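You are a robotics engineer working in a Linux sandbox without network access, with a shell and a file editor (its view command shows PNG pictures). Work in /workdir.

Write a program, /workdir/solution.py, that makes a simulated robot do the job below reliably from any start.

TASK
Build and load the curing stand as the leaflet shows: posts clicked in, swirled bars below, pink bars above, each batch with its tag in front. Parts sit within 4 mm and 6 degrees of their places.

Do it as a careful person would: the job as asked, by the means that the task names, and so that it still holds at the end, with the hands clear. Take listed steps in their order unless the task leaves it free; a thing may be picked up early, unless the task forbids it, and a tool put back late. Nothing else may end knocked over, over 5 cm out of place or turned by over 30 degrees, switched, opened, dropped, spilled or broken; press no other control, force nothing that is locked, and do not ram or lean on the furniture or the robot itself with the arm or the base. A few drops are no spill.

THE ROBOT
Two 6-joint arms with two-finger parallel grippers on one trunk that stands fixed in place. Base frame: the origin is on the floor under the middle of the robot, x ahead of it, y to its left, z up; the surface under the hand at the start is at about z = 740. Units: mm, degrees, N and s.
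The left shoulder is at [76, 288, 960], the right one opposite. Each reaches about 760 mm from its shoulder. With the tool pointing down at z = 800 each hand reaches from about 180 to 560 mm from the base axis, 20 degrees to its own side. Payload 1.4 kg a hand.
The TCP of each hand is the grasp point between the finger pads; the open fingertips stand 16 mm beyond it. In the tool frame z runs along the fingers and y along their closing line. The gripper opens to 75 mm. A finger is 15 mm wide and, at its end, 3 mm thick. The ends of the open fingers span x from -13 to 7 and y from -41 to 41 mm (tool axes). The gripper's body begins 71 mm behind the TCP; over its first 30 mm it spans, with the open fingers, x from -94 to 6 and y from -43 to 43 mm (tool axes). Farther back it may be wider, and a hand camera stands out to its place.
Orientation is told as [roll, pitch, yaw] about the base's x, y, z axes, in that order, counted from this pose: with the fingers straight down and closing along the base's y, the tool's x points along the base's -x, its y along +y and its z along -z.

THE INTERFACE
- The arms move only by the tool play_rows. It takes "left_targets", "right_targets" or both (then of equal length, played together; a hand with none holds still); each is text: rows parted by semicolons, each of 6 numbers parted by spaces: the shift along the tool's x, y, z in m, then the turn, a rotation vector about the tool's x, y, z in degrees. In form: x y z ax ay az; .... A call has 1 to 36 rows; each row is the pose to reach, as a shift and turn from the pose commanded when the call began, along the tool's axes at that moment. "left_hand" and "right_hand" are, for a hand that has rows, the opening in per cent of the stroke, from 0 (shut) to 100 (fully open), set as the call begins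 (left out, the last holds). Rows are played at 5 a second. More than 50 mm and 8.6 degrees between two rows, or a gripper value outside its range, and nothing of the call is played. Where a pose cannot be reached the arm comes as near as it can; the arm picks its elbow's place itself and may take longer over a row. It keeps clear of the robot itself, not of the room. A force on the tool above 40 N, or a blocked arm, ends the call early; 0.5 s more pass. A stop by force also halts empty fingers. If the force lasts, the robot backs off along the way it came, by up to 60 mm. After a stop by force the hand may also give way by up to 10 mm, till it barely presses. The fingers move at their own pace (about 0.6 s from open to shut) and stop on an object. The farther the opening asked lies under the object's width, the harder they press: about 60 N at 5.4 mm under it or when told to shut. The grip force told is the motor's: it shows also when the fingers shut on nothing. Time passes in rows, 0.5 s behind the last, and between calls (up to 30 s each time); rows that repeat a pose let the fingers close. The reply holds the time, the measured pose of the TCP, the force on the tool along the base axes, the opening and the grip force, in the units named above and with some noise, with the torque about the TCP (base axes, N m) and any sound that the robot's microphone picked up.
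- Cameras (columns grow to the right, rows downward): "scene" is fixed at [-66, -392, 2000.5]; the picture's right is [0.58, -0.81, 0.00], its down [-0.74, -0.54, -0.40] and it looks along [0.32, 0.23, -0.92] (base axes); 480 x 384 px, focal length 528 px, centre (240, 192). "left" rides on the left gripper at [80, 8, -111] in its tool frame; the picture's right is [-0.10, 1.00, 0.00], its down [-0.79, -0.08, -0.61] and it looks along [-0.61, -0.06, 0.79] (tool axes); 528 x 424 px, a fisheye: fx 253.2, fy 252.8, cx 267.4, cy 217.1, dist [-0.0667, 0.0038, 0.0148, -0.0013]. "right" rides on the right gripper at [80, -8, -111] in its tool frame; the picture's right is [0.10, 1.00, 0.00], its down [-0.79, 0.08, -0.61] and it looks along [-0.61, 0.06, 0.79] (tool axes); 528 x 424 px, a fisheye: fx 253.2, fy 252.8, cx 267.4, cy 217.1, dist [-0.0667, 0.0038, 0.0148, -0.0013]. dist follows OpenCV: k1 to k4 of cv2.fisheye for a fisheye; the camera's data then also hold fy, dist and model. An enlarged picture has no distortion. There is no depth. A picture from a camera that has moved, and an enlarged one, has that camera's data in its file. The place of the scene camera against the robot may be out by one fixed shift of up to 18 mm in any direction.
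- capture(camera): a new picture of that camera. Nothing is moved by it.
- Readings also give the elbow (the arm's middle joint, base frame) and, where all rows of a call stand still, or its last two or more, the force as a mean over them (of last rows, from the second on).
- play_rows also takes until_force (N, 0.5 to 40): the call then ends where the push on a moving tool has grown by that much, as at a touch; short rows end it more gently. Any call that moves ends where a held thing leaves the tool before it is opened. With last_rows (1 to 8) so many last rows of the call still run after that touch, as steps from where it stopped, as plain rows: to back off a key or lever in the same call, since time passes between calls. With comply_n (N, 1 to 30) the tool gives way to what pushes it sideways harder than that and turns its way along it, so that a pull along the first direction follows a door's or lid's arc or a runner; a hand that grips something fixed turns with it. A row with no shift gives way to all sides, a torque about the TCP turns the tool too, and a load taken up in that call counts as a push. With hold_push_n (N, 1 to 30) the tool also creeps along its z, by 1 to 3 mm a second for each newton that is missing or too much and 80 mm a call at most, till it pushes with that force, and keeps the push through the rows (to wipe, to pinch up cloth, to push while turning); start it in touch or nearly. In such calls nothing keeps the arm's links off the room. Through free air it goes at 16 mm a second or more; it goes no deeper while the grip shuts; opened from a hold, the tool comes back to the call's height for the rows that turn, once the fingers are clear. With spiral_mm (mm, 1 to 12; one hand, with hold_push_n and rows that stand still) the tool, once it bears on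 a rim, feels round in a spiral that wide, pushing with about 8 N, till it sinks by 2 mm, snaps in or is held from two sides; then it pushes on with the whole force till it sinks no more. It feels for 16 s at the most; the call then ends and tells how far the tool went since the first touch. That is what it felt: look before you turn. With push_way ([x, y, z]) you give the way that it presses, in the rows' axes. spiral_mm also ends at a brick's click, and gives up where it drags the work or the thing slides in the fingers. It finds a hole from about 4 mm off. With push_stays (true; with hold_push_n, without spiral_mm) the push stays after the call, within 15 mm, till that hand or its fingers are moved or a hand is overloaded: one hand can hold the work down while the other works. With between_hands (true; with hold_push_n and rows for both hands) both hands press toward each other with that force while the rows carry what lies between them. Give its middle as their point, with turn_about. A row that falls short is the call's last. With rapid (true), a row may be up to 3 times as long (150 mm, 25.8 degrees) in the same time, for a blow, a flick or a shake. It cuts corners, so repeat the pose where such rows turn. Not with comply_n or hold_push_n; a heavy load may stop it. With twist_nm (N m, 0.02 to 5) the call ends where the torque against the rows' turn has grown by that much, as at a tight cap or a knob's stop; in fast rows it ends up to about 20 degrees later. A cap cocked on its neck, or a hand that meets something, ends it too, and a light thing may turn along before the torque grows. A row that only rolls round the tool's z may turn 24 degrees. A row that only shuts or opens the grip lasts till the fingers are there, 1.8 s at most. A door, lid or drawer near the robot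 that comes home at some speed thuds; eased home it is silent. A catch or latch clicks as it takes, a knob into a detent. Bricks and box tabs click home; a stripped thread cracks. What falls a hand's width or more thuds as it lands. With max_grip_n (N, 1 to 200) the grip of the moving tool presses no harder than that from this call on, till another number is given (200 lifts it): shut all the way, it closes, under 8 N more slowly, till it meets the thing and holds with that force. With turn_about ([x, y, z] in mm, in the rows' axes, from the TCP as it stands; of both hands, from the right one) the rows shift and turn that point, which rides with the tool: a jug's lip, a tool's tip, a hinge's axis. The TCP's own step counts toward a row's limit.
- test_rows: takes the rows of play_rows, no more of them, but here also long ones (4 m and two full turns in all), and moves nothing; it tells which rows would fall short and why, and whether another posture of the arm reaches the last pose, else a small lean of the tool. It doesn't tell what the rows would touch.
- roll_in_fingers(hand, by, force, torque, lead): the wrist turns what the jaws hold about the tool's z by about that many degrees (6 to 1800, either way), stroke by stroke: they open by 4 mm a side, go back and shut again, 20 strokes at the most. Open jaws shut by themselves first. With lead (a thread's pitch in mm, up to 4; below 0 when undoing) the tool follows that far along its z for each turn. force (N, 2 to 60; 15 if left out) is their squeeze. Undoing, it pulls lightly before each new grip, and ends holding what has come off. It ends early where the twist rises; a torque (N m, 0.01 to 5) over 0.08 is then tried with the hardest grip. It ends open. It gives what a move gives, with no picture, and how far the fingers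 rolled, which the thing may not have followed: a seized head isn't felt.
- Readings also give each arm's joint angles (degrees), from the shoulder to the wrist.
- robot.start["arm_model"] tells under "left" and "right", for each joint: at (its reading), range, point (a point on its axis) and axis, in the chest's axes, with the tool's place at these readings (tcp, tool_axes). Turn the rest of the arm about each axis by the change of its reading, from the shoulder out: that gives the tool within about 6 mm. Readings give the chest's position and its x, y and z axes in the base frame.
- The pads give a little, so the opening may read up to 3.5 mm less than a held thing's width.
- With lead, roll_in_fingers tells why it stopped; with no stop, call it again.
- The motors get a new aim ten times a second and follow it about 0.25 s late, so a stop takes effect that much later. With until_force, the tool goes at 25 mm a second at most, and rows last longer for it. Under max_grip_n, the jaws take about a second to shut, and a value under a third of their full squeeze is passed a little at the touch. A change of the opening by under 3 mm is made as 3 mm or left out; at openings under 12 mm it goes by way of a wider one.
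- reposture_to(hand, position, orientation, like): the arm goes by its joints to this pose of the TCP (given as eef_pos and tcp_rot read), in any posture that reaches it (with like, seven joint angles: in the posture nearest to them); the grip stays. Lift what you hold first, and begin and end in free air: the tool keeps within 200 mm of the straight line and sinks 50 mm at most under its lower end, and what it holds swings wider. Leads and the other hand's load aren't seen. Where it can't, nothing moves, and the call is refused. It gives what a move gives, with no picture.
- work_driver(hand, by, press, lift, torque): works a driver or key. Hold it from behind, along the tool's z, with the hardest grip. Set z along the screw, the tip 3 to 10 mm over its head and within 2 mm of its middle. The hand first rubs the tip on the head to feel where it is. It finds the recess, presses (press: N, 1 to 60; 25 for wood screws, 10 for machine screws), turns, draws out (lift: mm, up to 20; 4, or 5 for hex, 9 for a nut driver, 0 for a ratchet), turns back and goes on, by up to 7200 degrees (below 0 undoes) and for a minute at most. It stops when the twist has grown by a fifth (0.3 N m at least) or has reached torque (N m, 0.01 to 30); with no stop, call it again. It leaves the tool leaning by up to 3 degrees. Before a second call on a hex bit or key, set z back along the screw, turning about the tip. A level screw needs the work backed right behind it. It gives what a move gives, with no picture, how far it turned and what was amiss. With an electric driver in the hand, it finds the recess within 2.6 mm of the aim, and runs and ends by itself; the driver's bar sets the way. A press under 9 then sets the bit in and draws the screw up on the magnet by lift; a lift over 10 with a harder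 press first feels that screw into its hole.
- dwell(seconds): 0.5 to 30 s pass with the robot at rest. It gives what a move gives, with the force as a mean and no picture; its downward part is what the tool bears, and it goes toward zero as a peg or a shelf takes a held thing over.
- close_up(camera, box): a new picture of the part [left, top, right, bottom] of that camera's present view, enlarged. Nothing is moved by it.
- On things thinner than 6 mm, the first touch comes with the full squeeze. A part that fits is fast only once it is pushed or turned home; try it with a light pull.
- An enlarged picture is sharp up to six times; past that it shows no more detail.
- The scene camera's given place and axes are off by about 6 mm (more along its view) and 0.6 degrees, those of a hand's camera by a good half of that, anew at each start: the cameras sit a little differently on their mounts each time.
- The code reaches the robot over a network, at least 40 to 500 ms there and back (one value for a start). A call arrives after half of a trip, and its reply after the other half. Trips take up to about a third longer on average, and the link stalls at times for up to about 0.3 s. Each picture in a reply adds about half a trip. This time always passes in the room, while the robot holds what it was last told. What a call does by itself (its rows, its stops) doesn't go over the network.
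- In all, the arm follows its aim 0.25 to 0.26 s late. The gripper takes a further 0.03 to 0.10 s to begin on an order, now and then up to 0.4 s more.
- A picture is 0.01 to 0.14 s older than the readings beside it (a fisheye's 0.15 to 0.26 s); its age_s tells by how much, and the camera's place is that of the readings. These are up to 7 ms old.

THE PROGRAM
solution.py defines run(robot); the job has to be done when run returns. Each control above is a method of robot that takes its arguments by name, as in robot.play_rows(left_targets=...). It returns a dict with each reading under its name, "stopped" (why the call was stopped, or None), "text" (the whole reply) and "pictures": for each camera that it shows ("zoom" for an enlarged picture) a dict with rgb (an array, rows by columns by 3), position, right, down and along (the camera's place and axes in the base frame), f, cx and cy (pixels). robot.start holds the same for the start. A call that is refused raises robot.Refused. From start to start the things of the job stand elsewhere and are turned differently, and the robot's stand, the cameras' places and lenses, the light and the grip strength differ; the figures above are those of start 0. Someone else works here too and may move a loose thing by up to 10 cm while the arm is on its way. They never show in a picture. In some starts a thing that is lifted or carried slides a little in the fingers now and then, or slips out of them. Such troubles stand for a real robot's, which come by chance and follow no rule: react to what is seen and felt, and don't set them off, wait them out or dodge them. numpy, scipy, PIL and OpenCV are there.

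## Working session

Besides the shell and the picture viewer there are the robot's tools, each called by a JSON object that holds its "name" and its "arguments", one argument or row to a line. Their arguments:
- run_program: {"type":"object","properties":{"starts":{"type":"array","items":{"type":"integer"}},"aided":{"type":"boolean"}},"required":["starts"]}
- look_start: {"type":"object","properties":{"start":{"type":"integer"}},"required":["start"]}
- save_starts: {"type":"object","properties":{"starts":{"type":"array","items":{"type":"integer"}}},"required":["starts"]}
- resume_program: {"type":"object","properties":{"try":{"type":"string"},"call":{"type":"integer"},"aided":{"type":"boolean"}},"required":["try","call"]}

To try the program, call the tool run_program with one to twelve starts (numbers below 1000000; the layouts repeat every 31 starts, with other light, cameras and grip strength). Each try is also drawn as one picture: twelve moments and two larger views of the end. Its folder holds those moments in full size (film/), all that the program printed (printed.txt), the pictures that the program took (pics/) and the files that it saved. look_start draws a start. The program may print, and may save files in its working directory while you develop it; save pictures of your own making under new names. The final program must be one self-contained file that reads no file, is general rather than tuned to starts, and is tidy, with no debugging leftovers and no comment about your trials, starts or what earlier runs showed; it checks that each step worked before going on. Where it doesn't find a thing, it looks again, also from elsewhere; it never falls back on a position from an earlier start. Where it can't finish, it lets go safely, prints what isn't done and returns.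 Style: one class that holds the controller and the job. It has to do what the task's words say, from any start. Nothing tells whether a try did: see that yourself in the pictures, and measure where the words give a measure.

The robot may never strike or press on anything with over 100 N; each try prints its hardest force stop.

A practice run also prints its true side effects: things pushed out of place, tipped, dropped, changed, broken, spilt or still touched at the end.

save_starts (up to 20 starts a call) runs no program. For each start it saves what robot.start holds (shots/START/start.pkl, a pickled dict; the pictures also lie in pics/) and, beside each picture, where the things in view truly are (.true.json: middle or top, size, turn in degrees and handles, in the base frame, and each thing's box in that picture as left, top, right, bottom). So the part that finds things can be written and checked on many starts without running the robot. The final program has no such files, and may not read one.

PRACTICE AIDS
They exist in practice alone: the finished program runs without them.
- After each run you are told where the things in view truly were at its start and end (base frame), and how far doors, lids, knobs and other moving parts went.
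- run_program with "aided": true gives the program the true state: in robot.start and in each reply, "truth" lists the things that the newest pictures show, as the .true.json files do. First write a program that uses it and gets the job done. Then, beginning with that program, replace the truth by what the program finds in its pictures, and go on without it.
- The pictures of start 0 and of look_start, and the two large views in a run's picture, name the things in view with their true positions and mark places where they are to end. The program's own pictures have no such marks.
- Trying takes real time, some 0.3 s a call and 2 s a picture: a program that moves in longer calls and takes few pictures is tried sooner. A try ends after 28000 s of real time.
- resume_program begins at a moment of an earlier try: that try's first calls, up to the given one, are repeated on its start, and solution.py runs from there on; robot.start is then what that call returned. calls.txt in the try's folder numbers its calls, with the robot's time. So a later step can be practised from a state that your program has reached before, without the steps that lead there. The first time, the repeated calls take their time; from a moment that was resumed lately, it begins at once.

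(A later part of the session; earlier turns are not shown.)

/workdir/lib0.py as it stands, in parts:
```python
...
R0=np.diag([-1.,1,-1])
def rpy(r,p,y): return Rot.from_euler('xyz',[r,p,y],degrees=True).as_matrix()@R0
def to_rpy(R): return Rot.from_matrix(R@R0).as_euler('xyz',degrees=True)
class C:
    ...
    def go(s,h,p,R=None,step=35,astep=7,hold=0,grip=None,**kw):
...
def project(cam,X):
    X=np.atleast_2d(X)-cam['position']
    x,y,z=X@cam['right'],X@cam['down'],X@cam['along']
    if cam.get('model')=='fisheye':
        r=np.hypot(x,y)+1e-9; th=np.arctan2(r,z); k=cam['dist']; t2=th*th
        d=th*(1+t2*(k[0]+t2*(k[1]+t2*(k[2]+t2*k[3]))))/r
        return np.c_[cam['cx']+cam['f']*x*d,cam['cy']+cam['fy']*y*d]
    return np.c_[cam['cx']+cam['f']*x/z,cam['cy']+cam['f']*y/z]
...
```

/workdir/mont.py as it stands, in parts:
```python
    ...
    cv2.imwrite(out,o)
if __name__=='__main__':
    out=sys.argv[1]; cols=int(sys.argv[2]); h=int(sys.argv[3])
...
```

View /workdir/v/a.png

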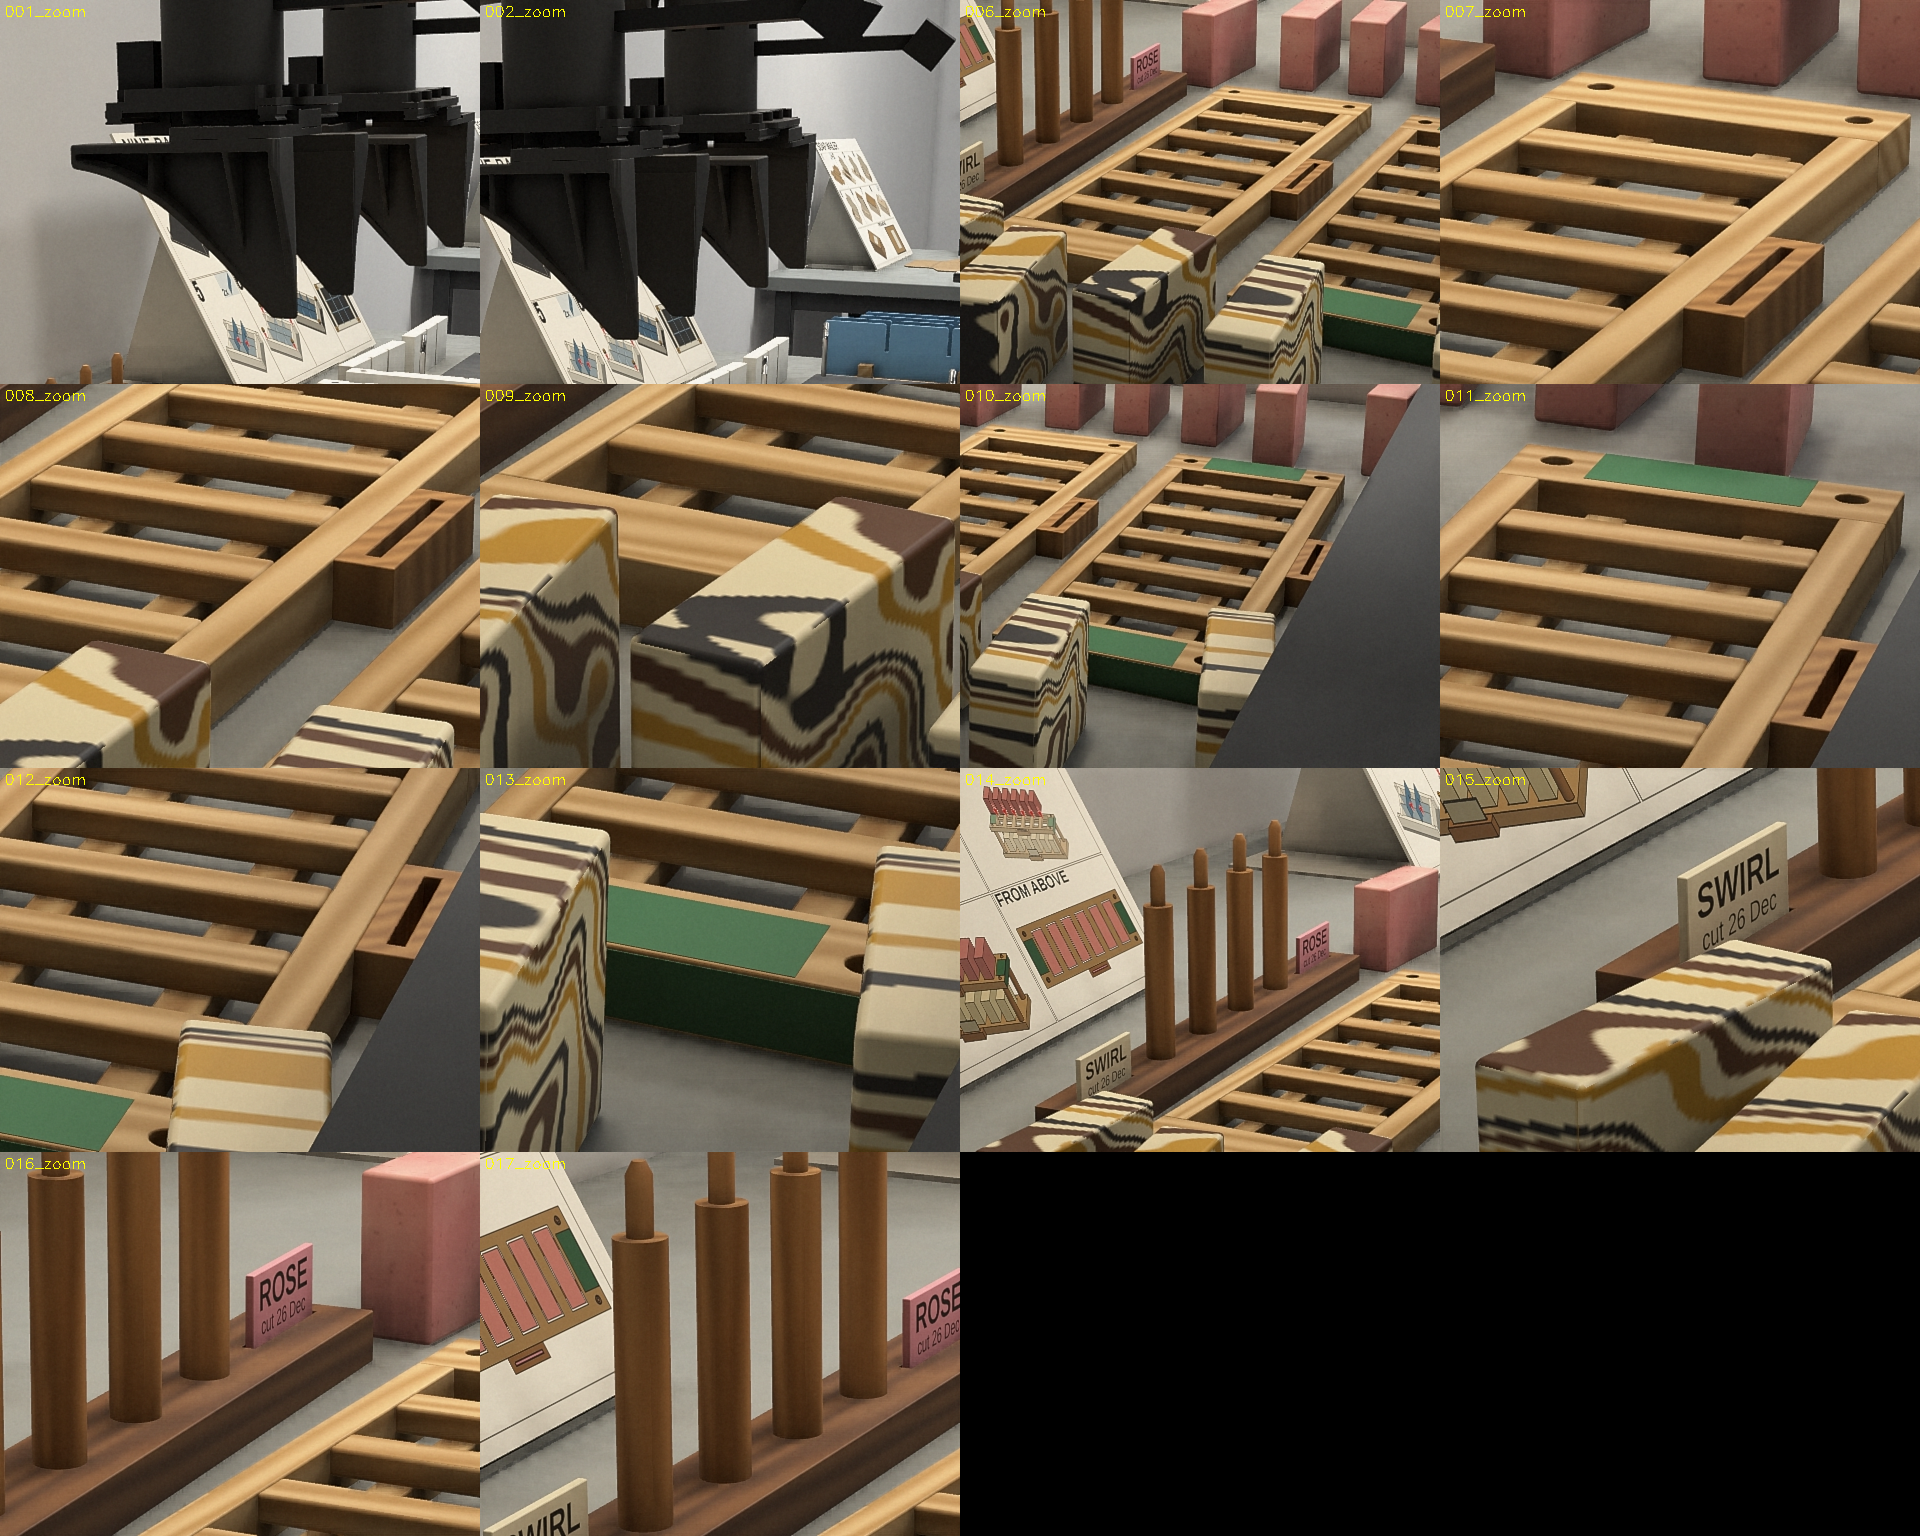

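View /workdir/v/b.png

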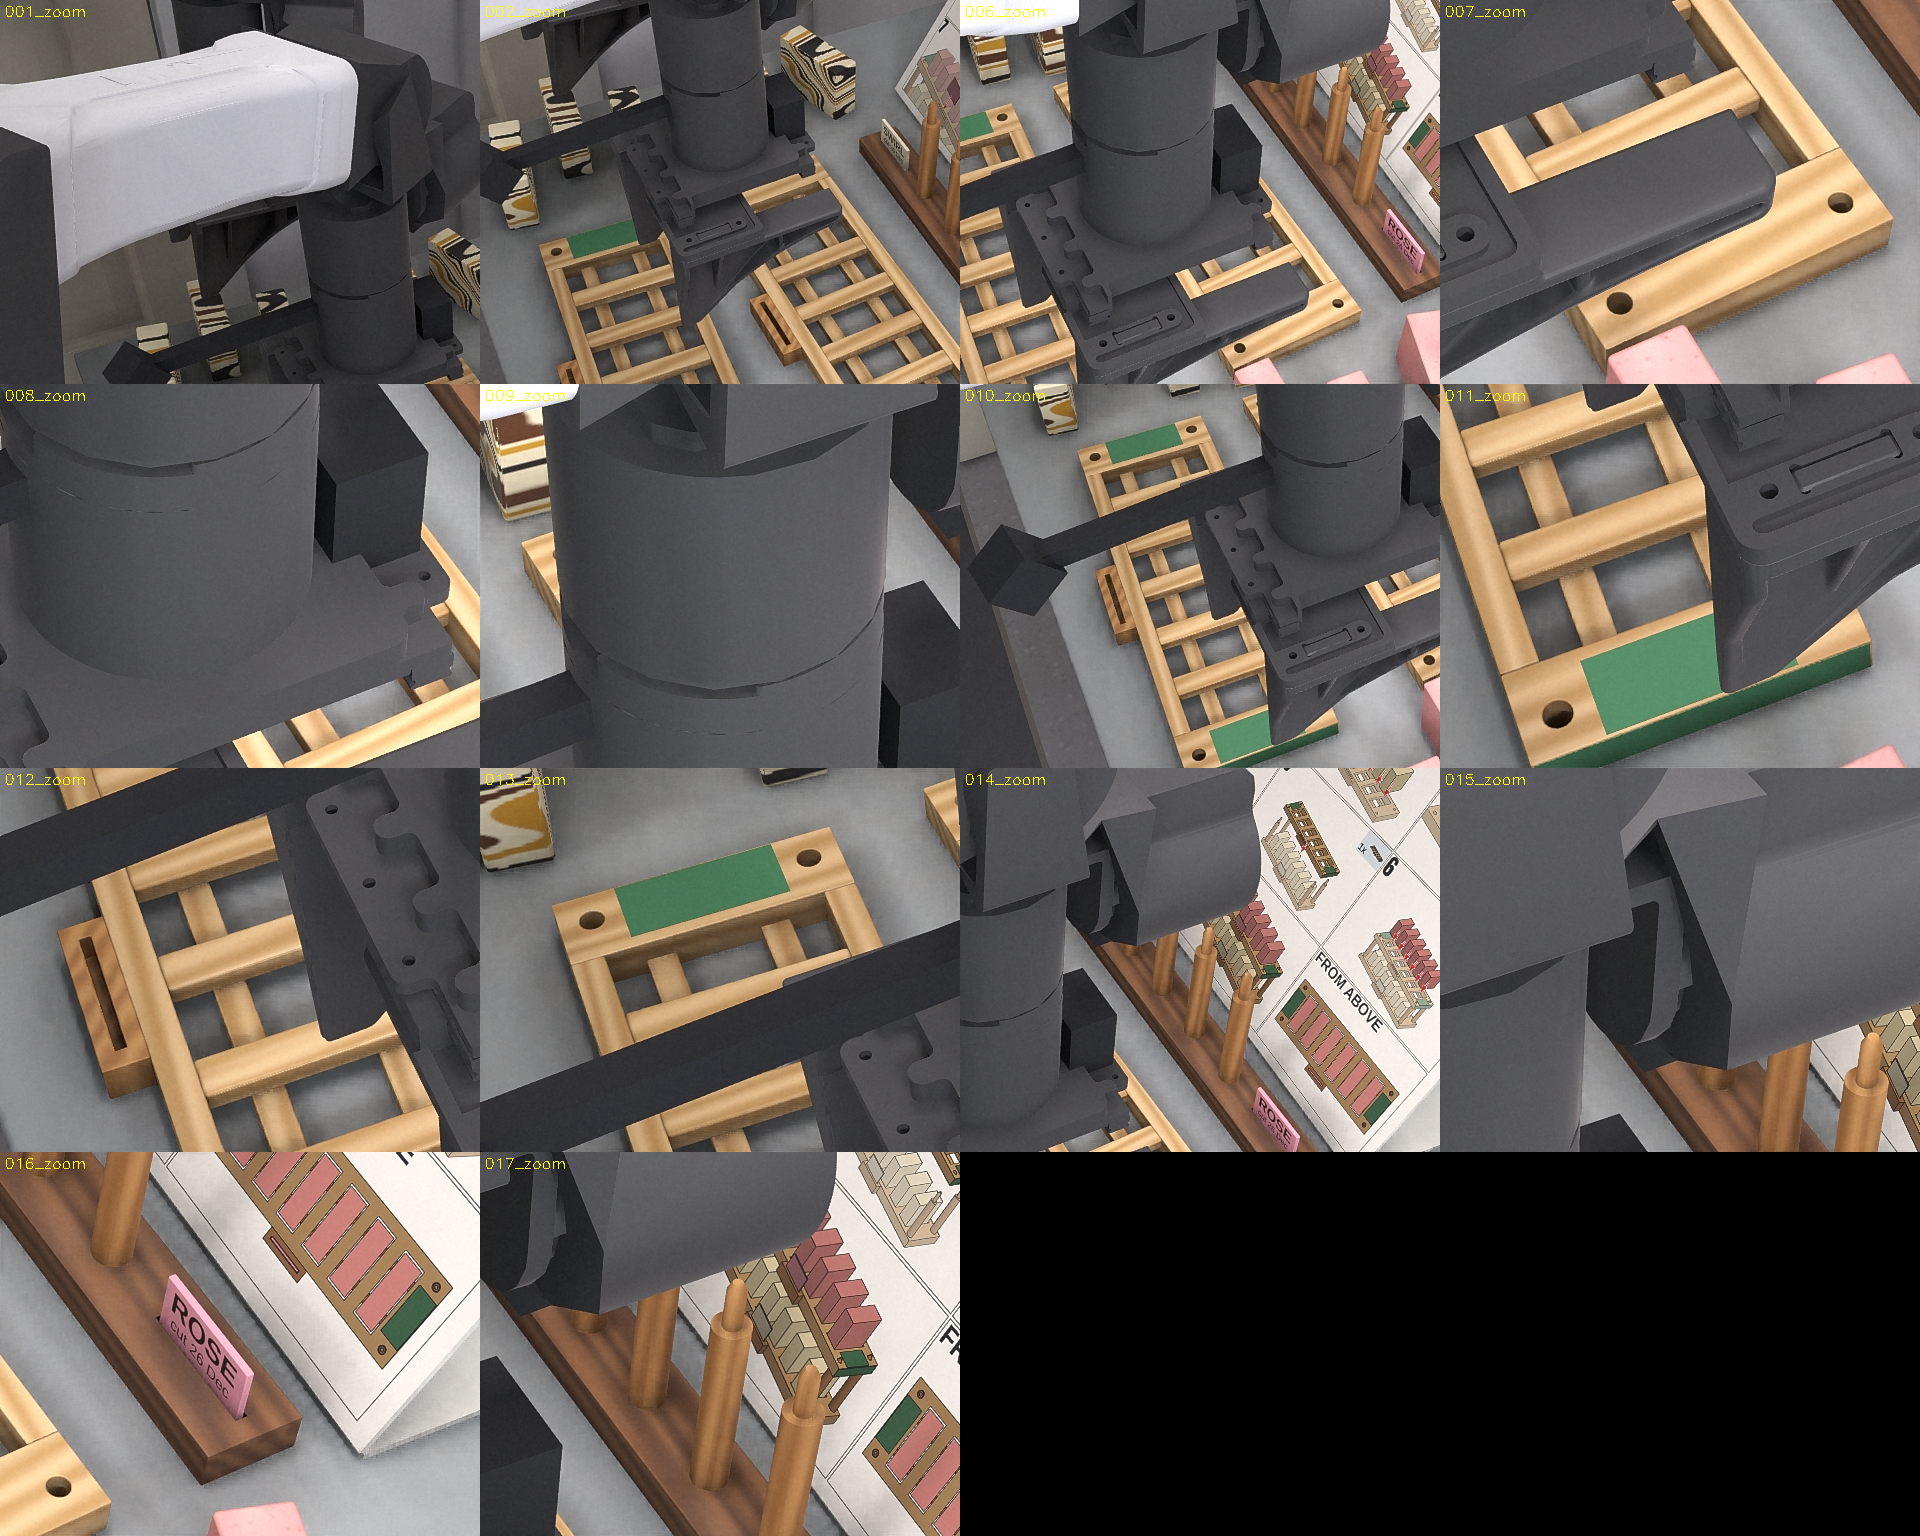

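```bash
cd /workdir; cat > t1.py <<'EOF'
import cv2, json, numpy as np
from scipy.optimize import least_squares
from lib0 import *
def load(f):
    c={k:(np.array(v) if isinstance(v,list) else v) for k,v in json.load(open(f+'.json')).items()}
    c['rgb']=cv2.imread(f+'.png')[:,:,::-1].copy(); return c
if __name__=='__main__':
    c=load('runs/003_start0/pics/004_zoom')
    uv=(np.array([(1113,321),(1885,407),(1784,617),(1179,566)])-[1056,0]+.5)*528/848
    def pts(p,X): return Rot.from_rotvec(p[:3]).apply(X)+p[3:6]
    def res(p):
        W=p[6]; X=np.array([[-W/2,-170,0],[-W/2,170,0],[W/2,170,0],[W/2,-170,0]])
        return (project(c,pts(p,X))-uv).ravel()
    r=least_squares(res,[0,0,0,415,-118,757,115]); print(np.degrees(r.x[:3]),r.x[3:],r.fun)
    s=5
    y,x=np.meshgrid(np.arange(180,-180,-1/s),np.arange(70,-90,-1/s))
    u=project(c,pts(r.x,np.c_[x.ravel(),y.ravel(),0*x.ravel()])).reshape(*x.shape,2).astype('f')-.5
    im=cv2.remap(c['rgb'][:,:,::-1],u[...,0],u[...,1],cv2.INTER_CUBIC)
    for v in range(-180,180,10):
        X=int((180-v)*s); cv2.line(im,(X,0),(X,im.shape[0]),(255,0,0) if v%50==0 else (255,200,100),1); cv2.putText(im,str(v),(X+2,12),0,.4,(0,0,255))
    for v in range(-90,70,10):
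        X=int((70-v)*s); cv2.line(im,(0,X),(im.shape[1],X),(255,0,0) if v%50==0 else (255,200,100),1); cv2.putText(im,str(v),(2,X-2),0,.4,(0,0,255))
    cv2.imwrite('v/a.png',im)
EOF
python3 t1.py; python3 -c "
import pickle, numpy as np
for s in range(10):
    st=pickle.load(open(f'shots/{s}/start.pkl','rb'))
    print(s, st['chest position'], st['left_eef_pos'], st['right_eef_pos'], st['arm_model']['left']['point'][0], st['left']['f'],st['left']['cx'],st['left']['cy'],st['left']['dist'], st['right']['f'],st['right']['cx'])
"
```

```text
[ 0.29744984 -2.03866072  0.30688676] [ 420.51379071 -112.11736174  756.12258635  112.89318946] [ 0.40590369  0.18261489  0.43356206 -0.13253254 -0.5127529  -0.13403316
 -0.55839666  0.04526401]Traceback (most recent call last):
  File "<string>", line 5, in <module>
    print(s, st['chest position'], st['left_eef_pos'], st['right_eef_pos'], st['arm_model']['left']['point'][0], st['left']['f'],st['left']['cx'],st['left']['cy'],st['left']['dist'], st['right']['f'],st['right']['cx'])
                                                                                                                 ~~^^^^^^^^
KeyError: 'left'
```

View /workdir/v/a.png

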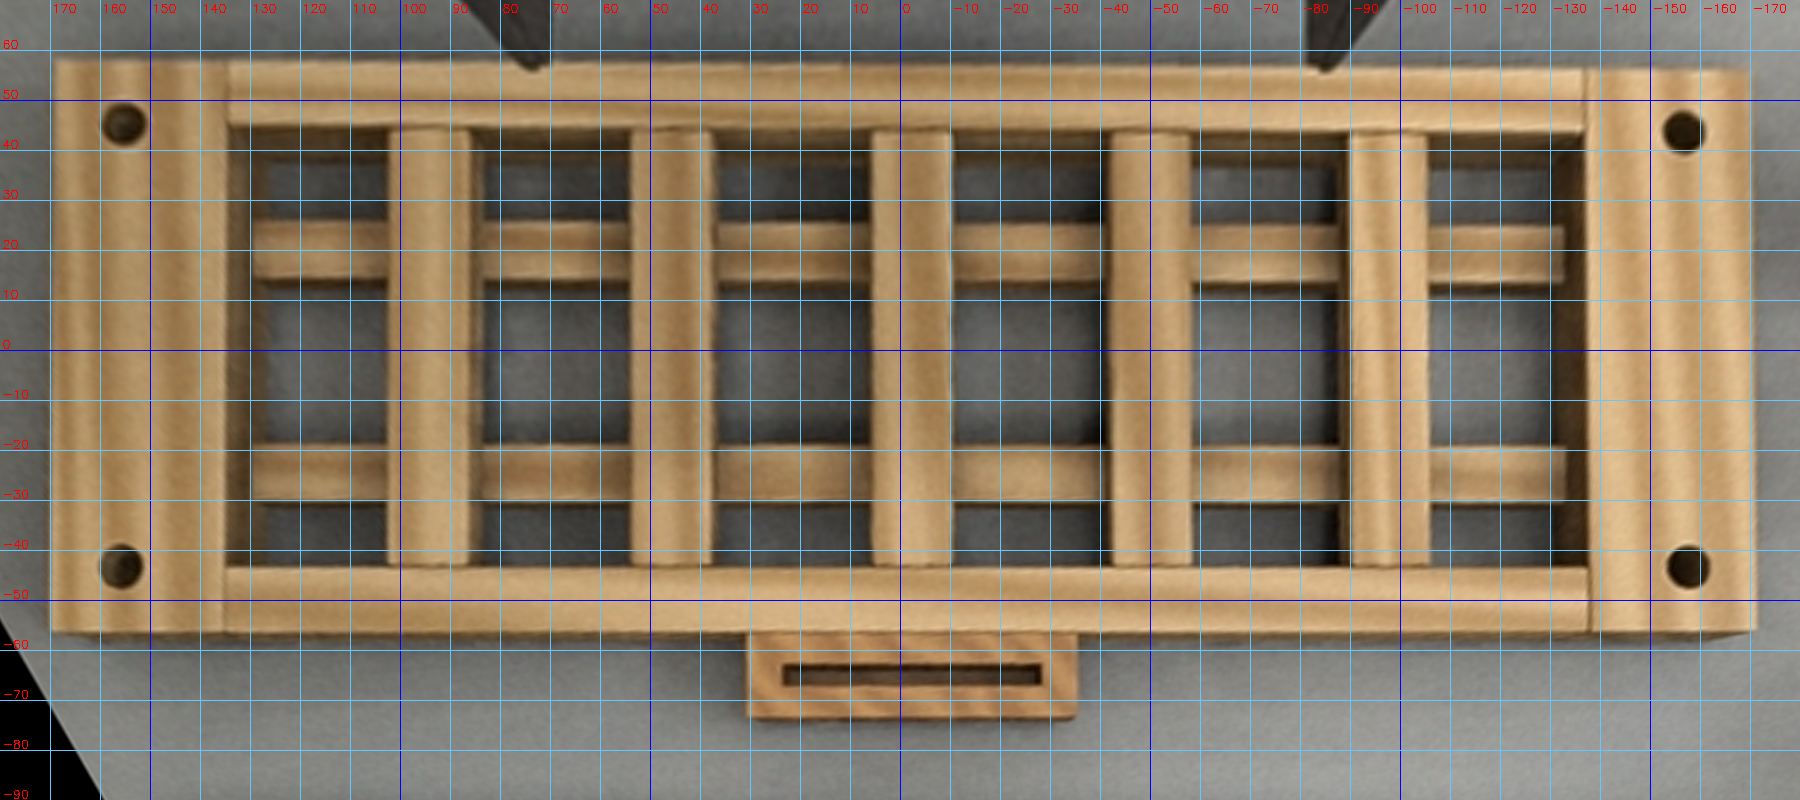

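```bash
cd /workdir; python3 -c "
import pickle, numpy as np
from lib0 import *
np.set_printoptions(precision=2,suppress=True,linewidth=200)
for s in range(10):
    st=pickle.load(open(f'shots/{s}/start.pkl','rb')); P=st.get('pictures',st)
    print(s, [k for k in st if k in('left','right','scene','pictures')], list(P.keys()) if 'pictures' in st else '', st['chest position'], st['left_eef_pos'], st['right_eef_pos'])
    for h in ('left','right'):
        if h in P:
            c=P[h]; R=rpy(*st[h+'_tcp_rot']); p=np.array(st[h+'_eef_pos'])
            print('   ',h,c['f'],c['fy'],c['cx'],c['cy'],c['dist'],R.T@(c['position']-p), R.T@c['along'], R.T@c['right'])
def fk(m,q):
    R=np.array(m['tool_axes']).T; p=np.array(m['tcp']); pts=np.array(m['point']); ax=np.array(m['axis'])
    for j in [6,5,4,3,1,0]:
        Q=Rot.from_rotvec(ax[j]/np.linalg.norm(ax[j])*np.radians(q[j]-m['at'][j])).as_matrix()
        p=Q@(p-pts[j])+pts[j]; R=Q@R; pts[j+1:]=(pts[j+1:]-pts[j])@Q.T+pts[j]; ax[j+1:]=ax[j+1:]@Q.T
    return p,R,pts,ax
for s in range(3):
  st=pickle.load(open(f'shots/{s}/start.pkl','rb'))
  for h in ('left','right'):
    p,R,pts,ax=fk(st['arm_model'][h],[0,0,0,90,90,90,0]); print(h,p,to_rpy(R)); print(np.c_[pts,ax][[0,1,3,4,5,6]].ravel())
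st=pickle.load(open(f'shots/0/start.pkl','rb'))
p,R,_,_=fk(st['arm_model']['right'],[25.0, 38.3, 0.0, 72.0, 70.2, 89.4, 25.0]); print(p+[-.1,0,960.1],to_rpy(R),'read [407.0, -115.5, 898.4] [0.4, 0.7, 0.0]')
"; ls shots/1/pics shots/2/pics
```

```text
0 ['pictures'] ['scene', 'right', 'left'] [-0.1, 0.0, 960.1] [322.9, 78.8, 958.5] [330.5, -214.5, 989.6]
    left 253.2 252.8 267.4 217.1 [-0.07  0.    0.01 -0.  ] [  80.22    7.46 -111.14] [-0.61 -0.06  0.79] [-0.1   0.99  0.  ]
    right 253.2 252.8 267.4 217.1 [-0.07  0.    0.01 -0.  ] [  79.94   -8.76 -110.9 ] [-0.61  0.06  0.79] [0.1 1.  0. ]
1 ['pictures'] ['scene', 'right', 'left'] [-0.1, 0.0, 959.9] [338.7, 204.9, 957.6] [266.5, -57.7, 997.3]
    left 253.2 252.8 267.4 217.1 [-0.07  0.    0.01 -0.  ] [  79.98    7.52 -110.82] [-0.61 -0.06  0.79] [-0.1  1.  -0. ]
    right 253.2 252.8 267.4 217.1 [-0.07  0.    0.01 -0.  ] [  80.05   -8.48 -110.82] [-0.61  0.06  0.79] [ 0.1  1.  -0. ]
2 ['pictures'] ['scene', 'right', 'left'] [-0.1, -0.1, 959.9] [309.5, 119.4, 958.3] [311.8, -114.2, 958.8]
    left 253.2 252.8 267.4 217.1 [-0.07  0.    0.01 -0.  ] [  80.22    7.98 -110.94] [-0.61 -0.06  0.79] [-0.1  1.  -0. ]
    right 253.2 252.8 267.4 217.1 [-0.07  0.    0.01 -0.  ] [  79.9    -6.91 -111.45] [-0.61  0.06  0.79] [0.1 1.  0. ]
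3 ['pictures'] ['scene', 'right', 'left'] [-0.0, -0.1, 960.0] [306.5, 129.7, 958.1] [313.4, -108.9, 958.1]
    left 253.2 252.8 267.4 217.1 [-0.07  0.    0.01 -0.  ] [  80.37    7.68 -110.83] [-0.61 -0.06  0.79] [-0.1  1.  -0. ]
    right 253.2 252.8 267.4 217.1 [-0.07  0.    0.01 -0.  ] [  79.71   -8.61 -111.21] [-0.61  0.06  0.79] [ 0.1  1.  -0. ]
4 ['pictures'] ['scene', 'right', 'left'] [-0.0, -0.1, 960.2] [299.2, 252.5, 957.6] [263.6, -59.2, 957.9]
    left 253.2 252.8 267.4 217.1 [-0.07  0.    0.01 -0.  ] [  80.69    8.07 -110.67] [-0.61 -0.06  0.79] [-0.1  1.  -0. ]
    right 253.2 252.8 267.4 217.1 [-0.07  0.    0.01 -0.  ] [  81.33   -7.97 -111.32] [-0.61  0.06  0.79] [ 0.1  1.  -0. ]
5 ['pictures'] ['scene', 'right', 'left'] [-0.2, 0.1, 960.1] [324.7, 85.2, 958.0] [349.0, -233.0, 957.6]
    left 253.2 252.8 267.4 217.1 [-0.07  0.    0.01 -0.  ] [  80.6     8.22 -111.17] [-0.61 -0.06  0.79] [-0.1  1.   0. ]
    right 253.2 252.8 267.4 217.1 [-0.07  0.    0.01 -0.  ] [  80.45   -6.88 -111.29] [-0.61  0.06  0.79] [0.09 1.   0.  ]
6 ['pictures'] ['scene', 'right', 'left'] [-0.1, -0.1, 960.1] [286.1, 171.8, 1018.1] [266.5, -49.0, 958.3]
    left 253.2 252.8 267.4 217.1 [-0.07  0.    0.01 -0.  ] [  80.58    7.85 -111.27] [-0.61 -0.06  0.79] [-0.1  1.   0. ]
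    right 253.2 252.8 267.4 217.1 [-0.07  0.    0.01 -0.  ] [  81.12   -8.16 -111.07] [-0.61  0.06  0.79] [ 0.1  1.  -0. ]
7 ['pictures'] ['scene', 'right', 'left'] [0.1, -0.1, 960.1] [320.7, 89.7, 958.7] [341.8, -195.7, 957.4]
    left 253.2 252.8 267.4 217.1 [-0.07  0.    0.01 -0.  ] [  80.11    8.18 -110.74] [-0.61 -0.06  0.79] [-0.1  1.  -0. ]
    right 253.2 252.8 267.4 217.1 [-0.07  0.    0.01 -0.  ] [  79.53   -7.76 -111.29] [-0.61  0.06  0.79] [ 0.1  1.  -0. ]
8 ['pictures'] ['scene', 'right', 'left'] [-0.1, -0.1, 959.9] [352.4, 310.5, 957.3] [266.2, -57.6, 957.9]
    left 253.2 252.8 267.4 217.1 [-0.07  0.    0.01 -0.  ] [  80.19    7.93 -110.81] [-0.61 -0.06  0.79] [-0.1  1.   0. ]
    right 253.2 252.8 267.4 217.1 [-0.07  0.    0.01 -0.  ] [  79.64   -7.59 -111.13] [-0.61  0.06  0.79] [0.1 1.  0. ]
9 ['pictures'] ['scene', 'right', 'left'] [-0.1, -0.2, 960.0] [321.4, 82.5, 958.8] [316.0, -234.3, 979.5]
    left 253.2 252.8 267.4 217.1 [-0.07  0.    0.01 -0.  ] [  80.03    7.34 -110.91] [-0.61 -0.06  0.79] [-0.1  1.   0. ]
    right 253.2 252.8 267.4 217.1 [-0.07  0.    0.01 -0.  ] [  80.43   -8.76 -111.18] [-0.61  0.06  0.79] [0.1 1.  0. ]
left [281.01 300.06  83.71] [ 0.01  0.   -0.  ]
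[ 60.   300.   -40.9    0.     0.    -1.    79.98 299.93  -0.    -0.     1.     0.    80.   299.99 263.99  -0.     1.    -0.   325.05 300.01 323.98  -0.     1.    -0.   364.57 300.   250.05   1.
   0.    -0.   325.02 300.01 214.67   0.    -0.     1.  ]
right [ 281.01 -300.05   83.73] [-0. -0. -0.]
[  60.   -300.    -40.9     0.      0.      1.     79.99 -299.96   -0.      0.      1.      0.     80.01 -300.02  264.03    0.      1.     -0.    324.99 -300.01  323.95    0.      1.     -0.
  364.53 -300.07  249.94   -1.      0.      0.    325.   -300.03  214.64    0.     -0.     -1.  ]
left [281.03 300.02  83.7 ] [ 0.   -0.    0.01]
[ 60.   300.   -40.9    0.     0.    -1.    79.96 299.94   0.    -0.     1.     0.    80.01 299.97 264.    -0.     1.     0.   325.03 300.01 324.02  -0.     1.     0.   364.46 300.05 250.04   1.
   0.     0.   324.98 299.99 214.72  -0.    -0.     1.  ]
right [ 281.03 -300.06   83.72] [-0.    0.   -0.01]
[  60.   -300.    -40.9     0.      0.      1.     80.01 -299.94    0.      0.      1.      0.     79.99 -299.93  264.04    0.      1.      0.    324.93 -300.01  324.      0.      1.      0.
  364.49 -300.02  250.02   -1.      0.      0.    325.02 -300.04  214.7    -0.     -0.     -1.  ]
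left [281.01 300.01  83.68] [ 0.   -0.01 -0.01]
[ 60.   300.   -40.9    0.     0.    -1.    80.01 300.     0.     0.     1.     0.    79.97 299.95 264.01   0.     1.    -0.   324.97 299.98 324.     0.     1.    -0.   364.5  300.04 249.99   1.
   0.     0.   324.99 299.95 214.7   -0.    -0.     1.  ]
right [ 280.94 -299.95   83.74] [ 0.01 -0.   -0.01]
[  60.   -300.    -40.9     0.      0.      1.     80.03 -299.98    0.      0.      1.      0.     79.99 -299.98  263.99    0.      1.     -0.    325.   -300.06  324.01    0.      1.     -0.
  364.47 -300.02  249.99   -1.      0.     -0.    324.97 -300.03  214.71    0.      0.     -1.  ]
[ 406.83 -115.87  898.84] [ 0.33  0.71 -0.  ] read [407.0, -115.5, 898.4] [0.4, 0.7, 0.0]
shots/1/pics:
000_left.json
000_left.png
000_left.true.json
000_right.json
000_right.png
000_right.true.json
000_scene.json
000_scene.png
000_scene.true.json

shots/2/pics:
000_left.json
000_left.png
000_left.true.json
000_right.json
000_right.png
000_right.true.json
000_scene.json
000_scene.png
000_scene.true.json
```

```bash
cd /workdir; cat > kin.py <<'EOF'
import numpy as np
from scipy.spatial.transform import Rotation as Rot
DOWN=np.diag([-1.,1,-1])
SIDE={'left':1,'right':-1}
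def rx(a): c,s=np.cos(np.radians(a)),np.sin(np.radians(a)); return np.array([[1,0,0],[0,c,-s],[0,s,c]])
def ry(a): c,s=np.cos(np.radians(a)),np.sin(np.radians(a)); return np.array([[c,0,s],[0,1,0],[-s,0,c]])
def rz(a): c,s=np.cos(np.radians(a)),np.sin(np.radians(a)); return np.array([[c,-s,0],[s,c,0],[0,0,1]])
def pose(R=np.eye(3),p=(0,0,0)):
    T=np.eye(4); T[:3,:3]=R; T[:3,3]=p; return T
def fk(h,q):
    A=rz(q[0]); B=A@ry(q[1]); C=B@ry(q[2]-90); D=C@ry(q[3]-90); R=D@rx(q[4])@rz(q[5])@DOWN
    p=np.array([60,300*SIDE[h],960.])+A@[20,0,0]+B@[0,0,264]+C@[245,0,60]+D@[0,0,-74]+R@[44,0,166.3]
    return pose(R,p)
FORE=np.hypot(245,60); BEND=np.degrees(np.arctan2(60,245))
def ik(h,T):
    R=T[:3,:3]; w=T[:3,3]-R@[44,0,166.3]-[60,300*SIDE[h],960]
    a=np.degrees(np.arctan2(w[1],w[0])); M=rz(-a)@R@DOWN
    ph=np.degrees(np.arctan2(M[0,2],M[2,2])); r=np.degrees(np.arcsin(-M[1,2])); b=np.degrees(np.arctan2(M[1,0],M[1,1]))
    v=rz(-a)@w+ry(ph)@[0,0,74]-[20,0,0]; d=np.hypot(v[0],v[2])
    e=np.arccos(np.clip((d*d-264**2-FORE**2)/(2*264*FORE),-1,1))
    q2=np.degrees(np.arctan2(v[0],v[2])-np.arctan2(FORE*np.sin(e),264+FORE*np.cos(e))); q4=np.degrees(e)+BEND
    return np.array([a,q2,q4,ph+180-q2-q4,r,b])
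def ok(h,T,m=40):
    q=ik(h,T); return q[2]>=m and q[2]<165 and abs(q[3])<84 and abs(q[4])<80 and abs(q[5])<112 and q[1]<110
EOF
cat > t2.py <<'EOF'
from kin import *
import json
def layout(s):
    seen={}
    for c in ['scene','left','right']:
        for t in json.load(open(f'shots/{s}/pics/000_{c}.true.json'))['things']: seen[(t['name'],tuple(t['centre']))]=t
    return [t for k,t in sorted(seen.items())]
if __name__=='__main__':
  print(fk('right',[25,38.3,72,70.2,.6,-25])[:3,3], ik('right',fk('right',[25,38.3,72,70.2,.6,-25])))
  def rng(h,p,yaw,lean=0):
    th=[t for t in range(-20,41,5) if all(ok(h,pose(rz(yaw)@rx(lean)@ry(-t)@DOWN,np.array(p)+[0,0,dz])) for dz in (0,25))]
    return f'{th[0]}..{th[-1]}' if th else '-'
  for s in [0,1,3,6,9]:
    L=layout(s); b=[t for t in L if t['name'].startswith('bottom')][0]; g=[t for t in L if t['name'].startswith('green')][0]
    S=pose(rz(b['yaw']+90),b['centre']); S=S@pose(p=(9,0,0))
    print('start',s,b['centre'])
    for h in SIDE:
        print('  ',h,'low',[rng(h,(S@[0,y,46,1])[:3],b['yaw']+90) for y in range(-120,121,48)],'up',[rng(h,(S@[0,y,160,1])[:3],b['yaw']+90) for y in range(-120,121,48)])
        print('       holes',[rng(h,(S@[x,y,95,1])[:3],b['yaw']+90) for y in (-156,156) for x in (-44,44)],'shelf',rng(h,(S@[0,0,125,1])[:3],b['yaw']+90),rng(h,np.array(g['centre'])+[9,0,15],g['yaw']+90), 'tags',[rng(h,np.array(t['centre'])+[0,0,15],t['yaw']+90) for t in L if 'tag' in t['name']])
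        for n in ('swirl','rose'):
            print('      ',n,[rng(h,np.array(t['centre'])+[0,0,18],t['yaw'])+'|'+rng(h,np.array(t['centre'])+[0,0,18],t['yaw']+180) for t in L if t['name'].startswith(n)])
EOF
python3 t2.py | tr -d "'"
```

```text
[ 406.90443647 -115.79790668  898.71604147] [ 25.   38.3  72.   70.2   0.6 -25. ]
start 0 [408.0, -118.0, 748.0]
   left low [-, -, 35..40, 20..40, 10..40, 0..40] up [-, -, -, 30..40, 20..40, 10..40]
       holes [-, -, -10..40, 10..40] shelf 35..40 -10..40 tags [-, 20..40]
       swirl [-20..40|-20..5, -20..40|-20..-15, -20..40|-, -20..40|-20..5, -20..40|-20..20, 0..40|-20..10]
       rose [-|-, -|-, -|-, -|-, -|-, -|-]
   right low [-20..40, -20..40, -15..40, -15..40, -10..40, 0..40] up [-5..40, -5..40, -5..40, 0..40, 5..40, 10..40]
       holes [-20..40, -10..40, 0..40, 20..40] shelf -5..40 -20..40 tags [0..40, 35..40]
       swirl [-|0..40, -|5..40, -|15..40, -|25..40, -|40..40, -|-]
       rose [-20..40|-20..20, -20..40|-20..15, -20..40|-20..20, -20..40|-20..30, -20..40|-20..-10, -20..40|-20..40]
start 1 [462.0, 35.0, 748.0]
   left low [30..40, 20..40, 10..40, 5..40, 0..40, -5..40] up [40..40, 30..40, 20..40, 15..40, 10..40, 5..40]
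       holes [35..40, -, -10..40, 5..40] shelf 15..40 -20..40 tags [20..40, -]
       swirl [-20..40|-20..25, -20..40|-20..30, -20..35|-20..40, -20..40|-20..40, -20..40|-20..40, 15..40|-20..5]
       rose [20..40|-, -|-, 40..40|-, -|-, -|-, -|-]
   right low [0..40, 5..40, 15..40, 25..40, 35..40, -] up [10..40, 15..40, 25..40, 35..40, -, -]
       holes [-10..40, 10..40, -, -] shelf 25..40 -20..40 tags [-, 25..40]
       swirl [-|40..40, -|-, -|-, -|-, -|-, -|-]
       rose [-20..20|-20..40, -20..0|-20..40, -20..20|-20..40, -20..40|-20..40, -20..40|-20..40, -20..-10|30..40]
start 3 [472.0, -29.0, 748.0]
   left low [-, 35..40, 25..40, 15..40, 5..40, 0..40] up [-, -, 35..40, 25..40, 20..40, 10..40]
       holes [-, -, -10..40, 10..40] shelf 25..40 -20..40 tags [25..40, -]
       swirl [-20..40|-20..25, -20..40|-20..40, -20..40|-20..35, -20..40|-20..35, -20..40|-20..40, 20..40|-20..0]
       rose [-|-, -|-, -|-, -|-, -|-, -|-]
   right low [-5..40, 0..40, 5..40, 15..40, 20..40, 30..40] up [5..40, 10..40, 15..40, 25..40, 30..40, 40..40]
       holes [-10..40, 10..40, 35..40, -] shelf 15..40 -20..40 tags [-, 25..40]
       swirl [-|25..40, -|40..40, -|40..40, -|-, -|-, -|-]
       rose [-20..30|-20..40, -20..40|-20..35, -20..40|-20..40, -20..40|-20..40, -20..40|-20..40, -20..20|0..40]
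start 6 [444.0, 89.0, 748.0]
   left low [15..40, 5..40, -5..40, -10..40, -15..40, -15..40] up [25..40, 15..40, 10..40, 5..40, 0..40, 0..40]
       holes [20..40, 35..40, -20..40, -5..40] shelf 0..40 -20..40 tags [15..40, -]
       swirl [-20..20|-20..40, -20..40|-20..25, -20..40|-20..40, -20..40|-20..40, -20..15|-20..40, -20..15|5..40]
       rose [20..40|-, 15..40|-, 20..40|-, 40..40|-, -|-, -|-]
   right low [5..40, 10..40, 20..40, 30..40, -, -] up [15..40, 25..40, 30..40, 40..40, -, -]
       holes [-5..40, 15..40, -, -] shelf 30..40 -20..40 tags [-, 20..40]
       swirl [-|-, -|-, -|-, -|-, -|-, -|-]
       rose [-20..15|-20..40, -20..-5|-20..40, -20..15|-20..40, -20..20|-20..40, -20..-20|-20..40, -20..35|-20..40]
start 9 [470.0, -122.0, 748.0]
   left low [-, -, -, 35..40, 25..40, 15..40] up [-, -, -, -, 35..40, 25..40]
       holes [-, -, 0..40, 20..40] shelf - 0..40 tags [-, 35..40]
       swirl [-20..40|-20..0, -20..40|-, -20..40|-20..-5, -20..40|-20..15, -20..40|-20..40, -|-]
       rose [-|-, -|-, -|-, -|-, -|-, -|-]
   right low [-10..40, -5..40, -5..40, 0..40, 5..40, 15..40] up [5..40, 5..40, 5..40, 10..40, 15..40, 25..40]
       holes [-10..40, 5..40, 15..40, 30..40] shelf 5..40 -20..40 tags [15..40, -]
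       swirl [-|5..40, -|15..40, -|15..40, -|40..40, -|40..40, -|-]
       rose [-20..40|-20..25, -20..40|-20..-10, -20..40|-20..40, -20..40|-20..35, -20..40|-20..30, -|-]
```

```bash
cd /workdir; cat > solution.py <<'EOF'
import sys, os
sys.path.insert(0,'/workdir')
from lib0 import *
import kin
def run(robot):
    c=C(robot); log=[]
    T=robot.start['truth']
    if isinstance(T,dict): T=T['things']
    b=np.array([t for t in T if t['name'].startswith('bottom')][0]['centre'])
    def shot(h,tag,zoom=None):
        r=robot.capture(camera=h); e={k:v for k,v in c.last.items() if k not in('truth','pictures','text')}
        e.update(h=h,tag=tag,cmd=c.cmd[h],pic=r['pictures'][h])
        if zoom: e['zoom']=robot.close_up(camera=h,box=zoom)['pictures']['zoom']
        log.append(e)
    c.go('left',[300,330,960],rpy(0,0,0))
    h='right'
    for p,yaw,tilt in [((380,-118,950),0,0),((400,-200,860),0,0),((400,-118,830),0,15),((400,-20,830),0,30),((300,-20,830),0,0),((260,-200,830),0,0),((300,-250,880),80,0),((400,-250,880),80,25),((400,-250,880),-60,0),((420,-150,900),0,25),((420,-118,820),0,15)]:
        c.go(h,p,kin.rz(yaw)@kin.ry(-tilt)@R0,hold=3); shot(h,'big',[170,80,370,240])
    for ax in range(3):
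        for d in [3,3,3,3,-3,-3,-3,-3,-3,-3,-3,-3,3,3,3,3]:
            c.go(h,c.cmd[h][0]+d*np.eye(3)[ax],hold=1); shot(h,'small%d'%ax)
    c.go(h,[300,-330,960],rpy(0,0,0))
    h='left'
    for p,yaw,tilt in [((330,0,950),0,0),((300,-20,830),0,0),((400,-20,830),0,15),((400,-80,830),0,30),((260,-100,830),0,0),((300,100,880),-80,0),((400,100,880),-80,25),((420,0,900),0,25)]:
        c.go(h,p,kin.rz(yaw)@kin.ry(-tilt)@R0,hold=3); shot(h,'big',[170,80,370,240])
    pickle.dump(log,open('log.pkl','wb'))
EOF
```

```text
(no output)
```

{"name": "run_program", "arguments": {
  "starts": [0],
  "aided": true
}}

```text
start 0: the program ran to its end; ended at 132 s after 155 calls; force stops 0; side effects: none; picture: runs/006_start0/film.png
truly, at the start (base frame, mm): bottom slatted shelf middle [408.0, -118.0, 748.0], turned -92.0 degrees; green-ended shelf middle [243.0, -127.0, 748.0], turned -93.0 degrees; swirled soap bar middle [209.0, 144.0, 770.0], turned -111.0 degrees; swirled soap bar middle [273.0, 133.0, 770.0], turned -90.0 degrees; swirled soap bar middle [337.0, 144.0, 770.0], turned -81.0 degrees; swirled soap bar middle [403.0, 133.0, 770.0], turned -92.0 degrees; swirled soap bar middle [458.0, 150.0, 770.0], turned -94.0 degrees; swirled soap bar middle [528.0, 144.0, 770.0], turned -86.0 degrees; batch tag middle [538.0, 32.0, 764.0], turned -94.0 degrees; rose clay soap bar middle [210.0, -376.0, 770.0], turned -106.0 degrees; rose clay soap bar middle [267.0, -377.0, 770.0], turned -90.0 degrees; rose clay soap bar middle [330.0, -396.0, 770.0], turned -94.0 degrees; rose clay soap bar middle [389.0, -393.0, 770.0], turned -95.0 degrees; rose clay soap bar middle [450.0, -371.0, 770.0], turned -70.0 degrees; rose clay soap bar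 middle [523.0, -404.0, 770.0], turned -102.0 degrees; batch tag middle [520.0, -238.0, 764.0], turned -94.0 degrees
truly, at the end (base frame, mm): bottom slatted shelf middle [408.0, -118.0, 748.0], turned -92.0 degrees; green-ended shelf middle [243.0, -127.0, 748.0], turned -93.0 degrees; swirled soap bar middle [209.0, 144.0, 770.0], turned -111.0 degrees; swirled soap bar middle [273.0, 133.0, 770.0], turned -90.0 degrees; swirled soap bar middle [337.0, 144.0, 770.0], turned -81.0 degrees; swirled soap bar middle [403.0, 133.0, 770.0], turned -92.0 degrees; swirled soap bar middle [458.0, 150.0, 770.0], turned -94.0 degrees; swirled soap bar middle [528.0, 144.0, 770.0], turned -86.0 degrees; batch tag middle [538.0, 32.0, 764.0], turned -94.0 degrees; rose clay soap bar middle [210.0, -376.0, 770.0], turned -106.0 degrees; rose clay soap bar middle [267.0, -377.0, 770.0], turned -90.0 degrees; rose clay soap bar middle [330.0, -396.0, 770.0], turned -94.0 degrees; rose clay soap bar middle [389.0, -393.0, 770.0], turned -95.0 degrees; rose clay soap bar middle [450.0, -371.0, 770.0], turned -70.0 degrees; rose clay soap bar middle [523.0, -404.0, 770.0], turned -102.0 degrees; batch tag middle [520.0, -238.0, 764.0], turned -94.0 degrees
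.4 None []
go right [ 420. -118.  826.] [  0. -15.   0.] err [-4.1 -4.6 -4.6] [-0.9  1.1 -0. ] F [-0.7, -1.5, -2.0] t 89.9 real 0.4 None []
go right [ 420. -118.  823.] [  0. -15.   0.] err [-2.4 -4.  -1.5] [-0.7  0.8  0. ] F [0.1, -0.8, 0.7] t 91.3 real 0.4 None []
go right [ 420. -118.  820.] [  0. -15.   0.] err [-0.6 -3.1  1.5] [-0.5  0.3 -0. ] F [1.0, -0.1, 1.3] t 92.6 real 0.4 None []
go right [ 420. -118.  817.] [  0. -15.   0.] err [ 1.6 -1.9  4.6] [-0.2 -0.2  0. ] F [1.6, -0.2, 0.7] t 94.0 real 0.4 None []
go right [ 420. -118.  814.] [  0. -15.   0.] err [ 3.3 -0.9  7.4] [ 0.  -0.6  0. ] F [2.1, 0.3, 2.7] t 95.4 real 0.5 None []
go right [ 420. -118.  811.] [  0. -15.   0.] err [ 4.7 -0.1  9.3] [ 0.2 -1.1  0.1] F [1.3, 0.0, 2.3] t 96.7 real 0.4 None []
go right [ 420. -118.  808.] [  0. -15.   0.] err [ 5.6  0.3 11.2] [ 0.3 -1.2  0.1] F [0.4, 0.1, 2.8] t 98.1 real 0.3 None []
go right [ 420. -118.  811.] [  0. -15.   0.] err [5.5 0.3 7.9] [ 0.3 -1.2  0.1] F [-0.4, -0.6, 2.8] t 99.4 real 0.4 None []
go right [ 420. -118.  814.] [  0. -15.   0.] err [5.4 0.3 4.9] [ 0.3 -1.2  0.1] F [0.0, -0.6, 0.5] t 100.8 real 0.3 None []
go right [ 420. -118.  817.] [  0. -15.   0.] err [ 4.1 -0.2  2. ] [ 0.1 -0.9  0. ] F [0.0, 0.0, 0.0] t 102.2 real 0.4 None []
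go right [ 420. -118.  820.] [  0. -15.   0.] err [ 2.4 -1.3 -1.1] [-0.1 -0.5  0.1] F [0.2, -0.2, -0.2] t 103.6 real 0.4 None []
go right [ 300. -330.  960.] [0. 0. 0.] err [-1.8  0.6 -7.1] [-0.5  1.1 -0.5] F [-1.0, 0.7, -3.6] t 106.5 real 1.0 None []
go left [330.   0. 950.] [0. 0. 0.] err [-1.9  1.6  2.5] [-0.9 -0.1 -0.6] F [-7.9, 7.3, -2.6] t 109.8 real 1.1 None []
go left [300. -20. 830.] [0. 0. 0.] err [ 1.4 -1.8  8.5] [-1.   0.  -0.4] F [2.0, -1.4, 2.6] t 112.5 real 0.6 None []
go left [400. -20. 830.] [  0. -15.   0.] err [-8.1  1.1  5.4] [-0.1  0.9  0.6] F [-6.9, 6.4, 0.0] t 114.9 real 0.7 None []
go left [400. -80. 830.] [  0. -30.   0.] err [-7.   4.5  4.2] [ 0.4  1.2 -0.5] F [-5.2, 7.9, 0.5] t 117.4 real 0.6 None []
go left [ 260. -100.  830.] [0. 0. 0.] err [2.8 2.2 4.3] [-0.4 -0.9 -0.3] F [-5.6, 9.9, -0.8] t 120.2 real 0.9 None []
go left [300. 100. 880.] [  0.   0. -80.] err [-1.3 -0.7 -2.1] [1.1 0.3 0.3] F [3.3, -5.3, 0.0] t 124.5 real 1.3 None []
go left [400. 100. 880.] [  0. -25. -80.] err [-8.3  4.5 -1.8] [1.1 1.1 0.7] F [-6.0, 1.8, -0.7] t 127.1 real 0.8 None []
go left [420.   0. 900.] [  0. -25.   0.] err [-0.5  0.9  3.6] [-0.6 -0.3 -0.6] F [-7.9, 8.2, -1.4] t 131.3 real 1.4 None []
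```

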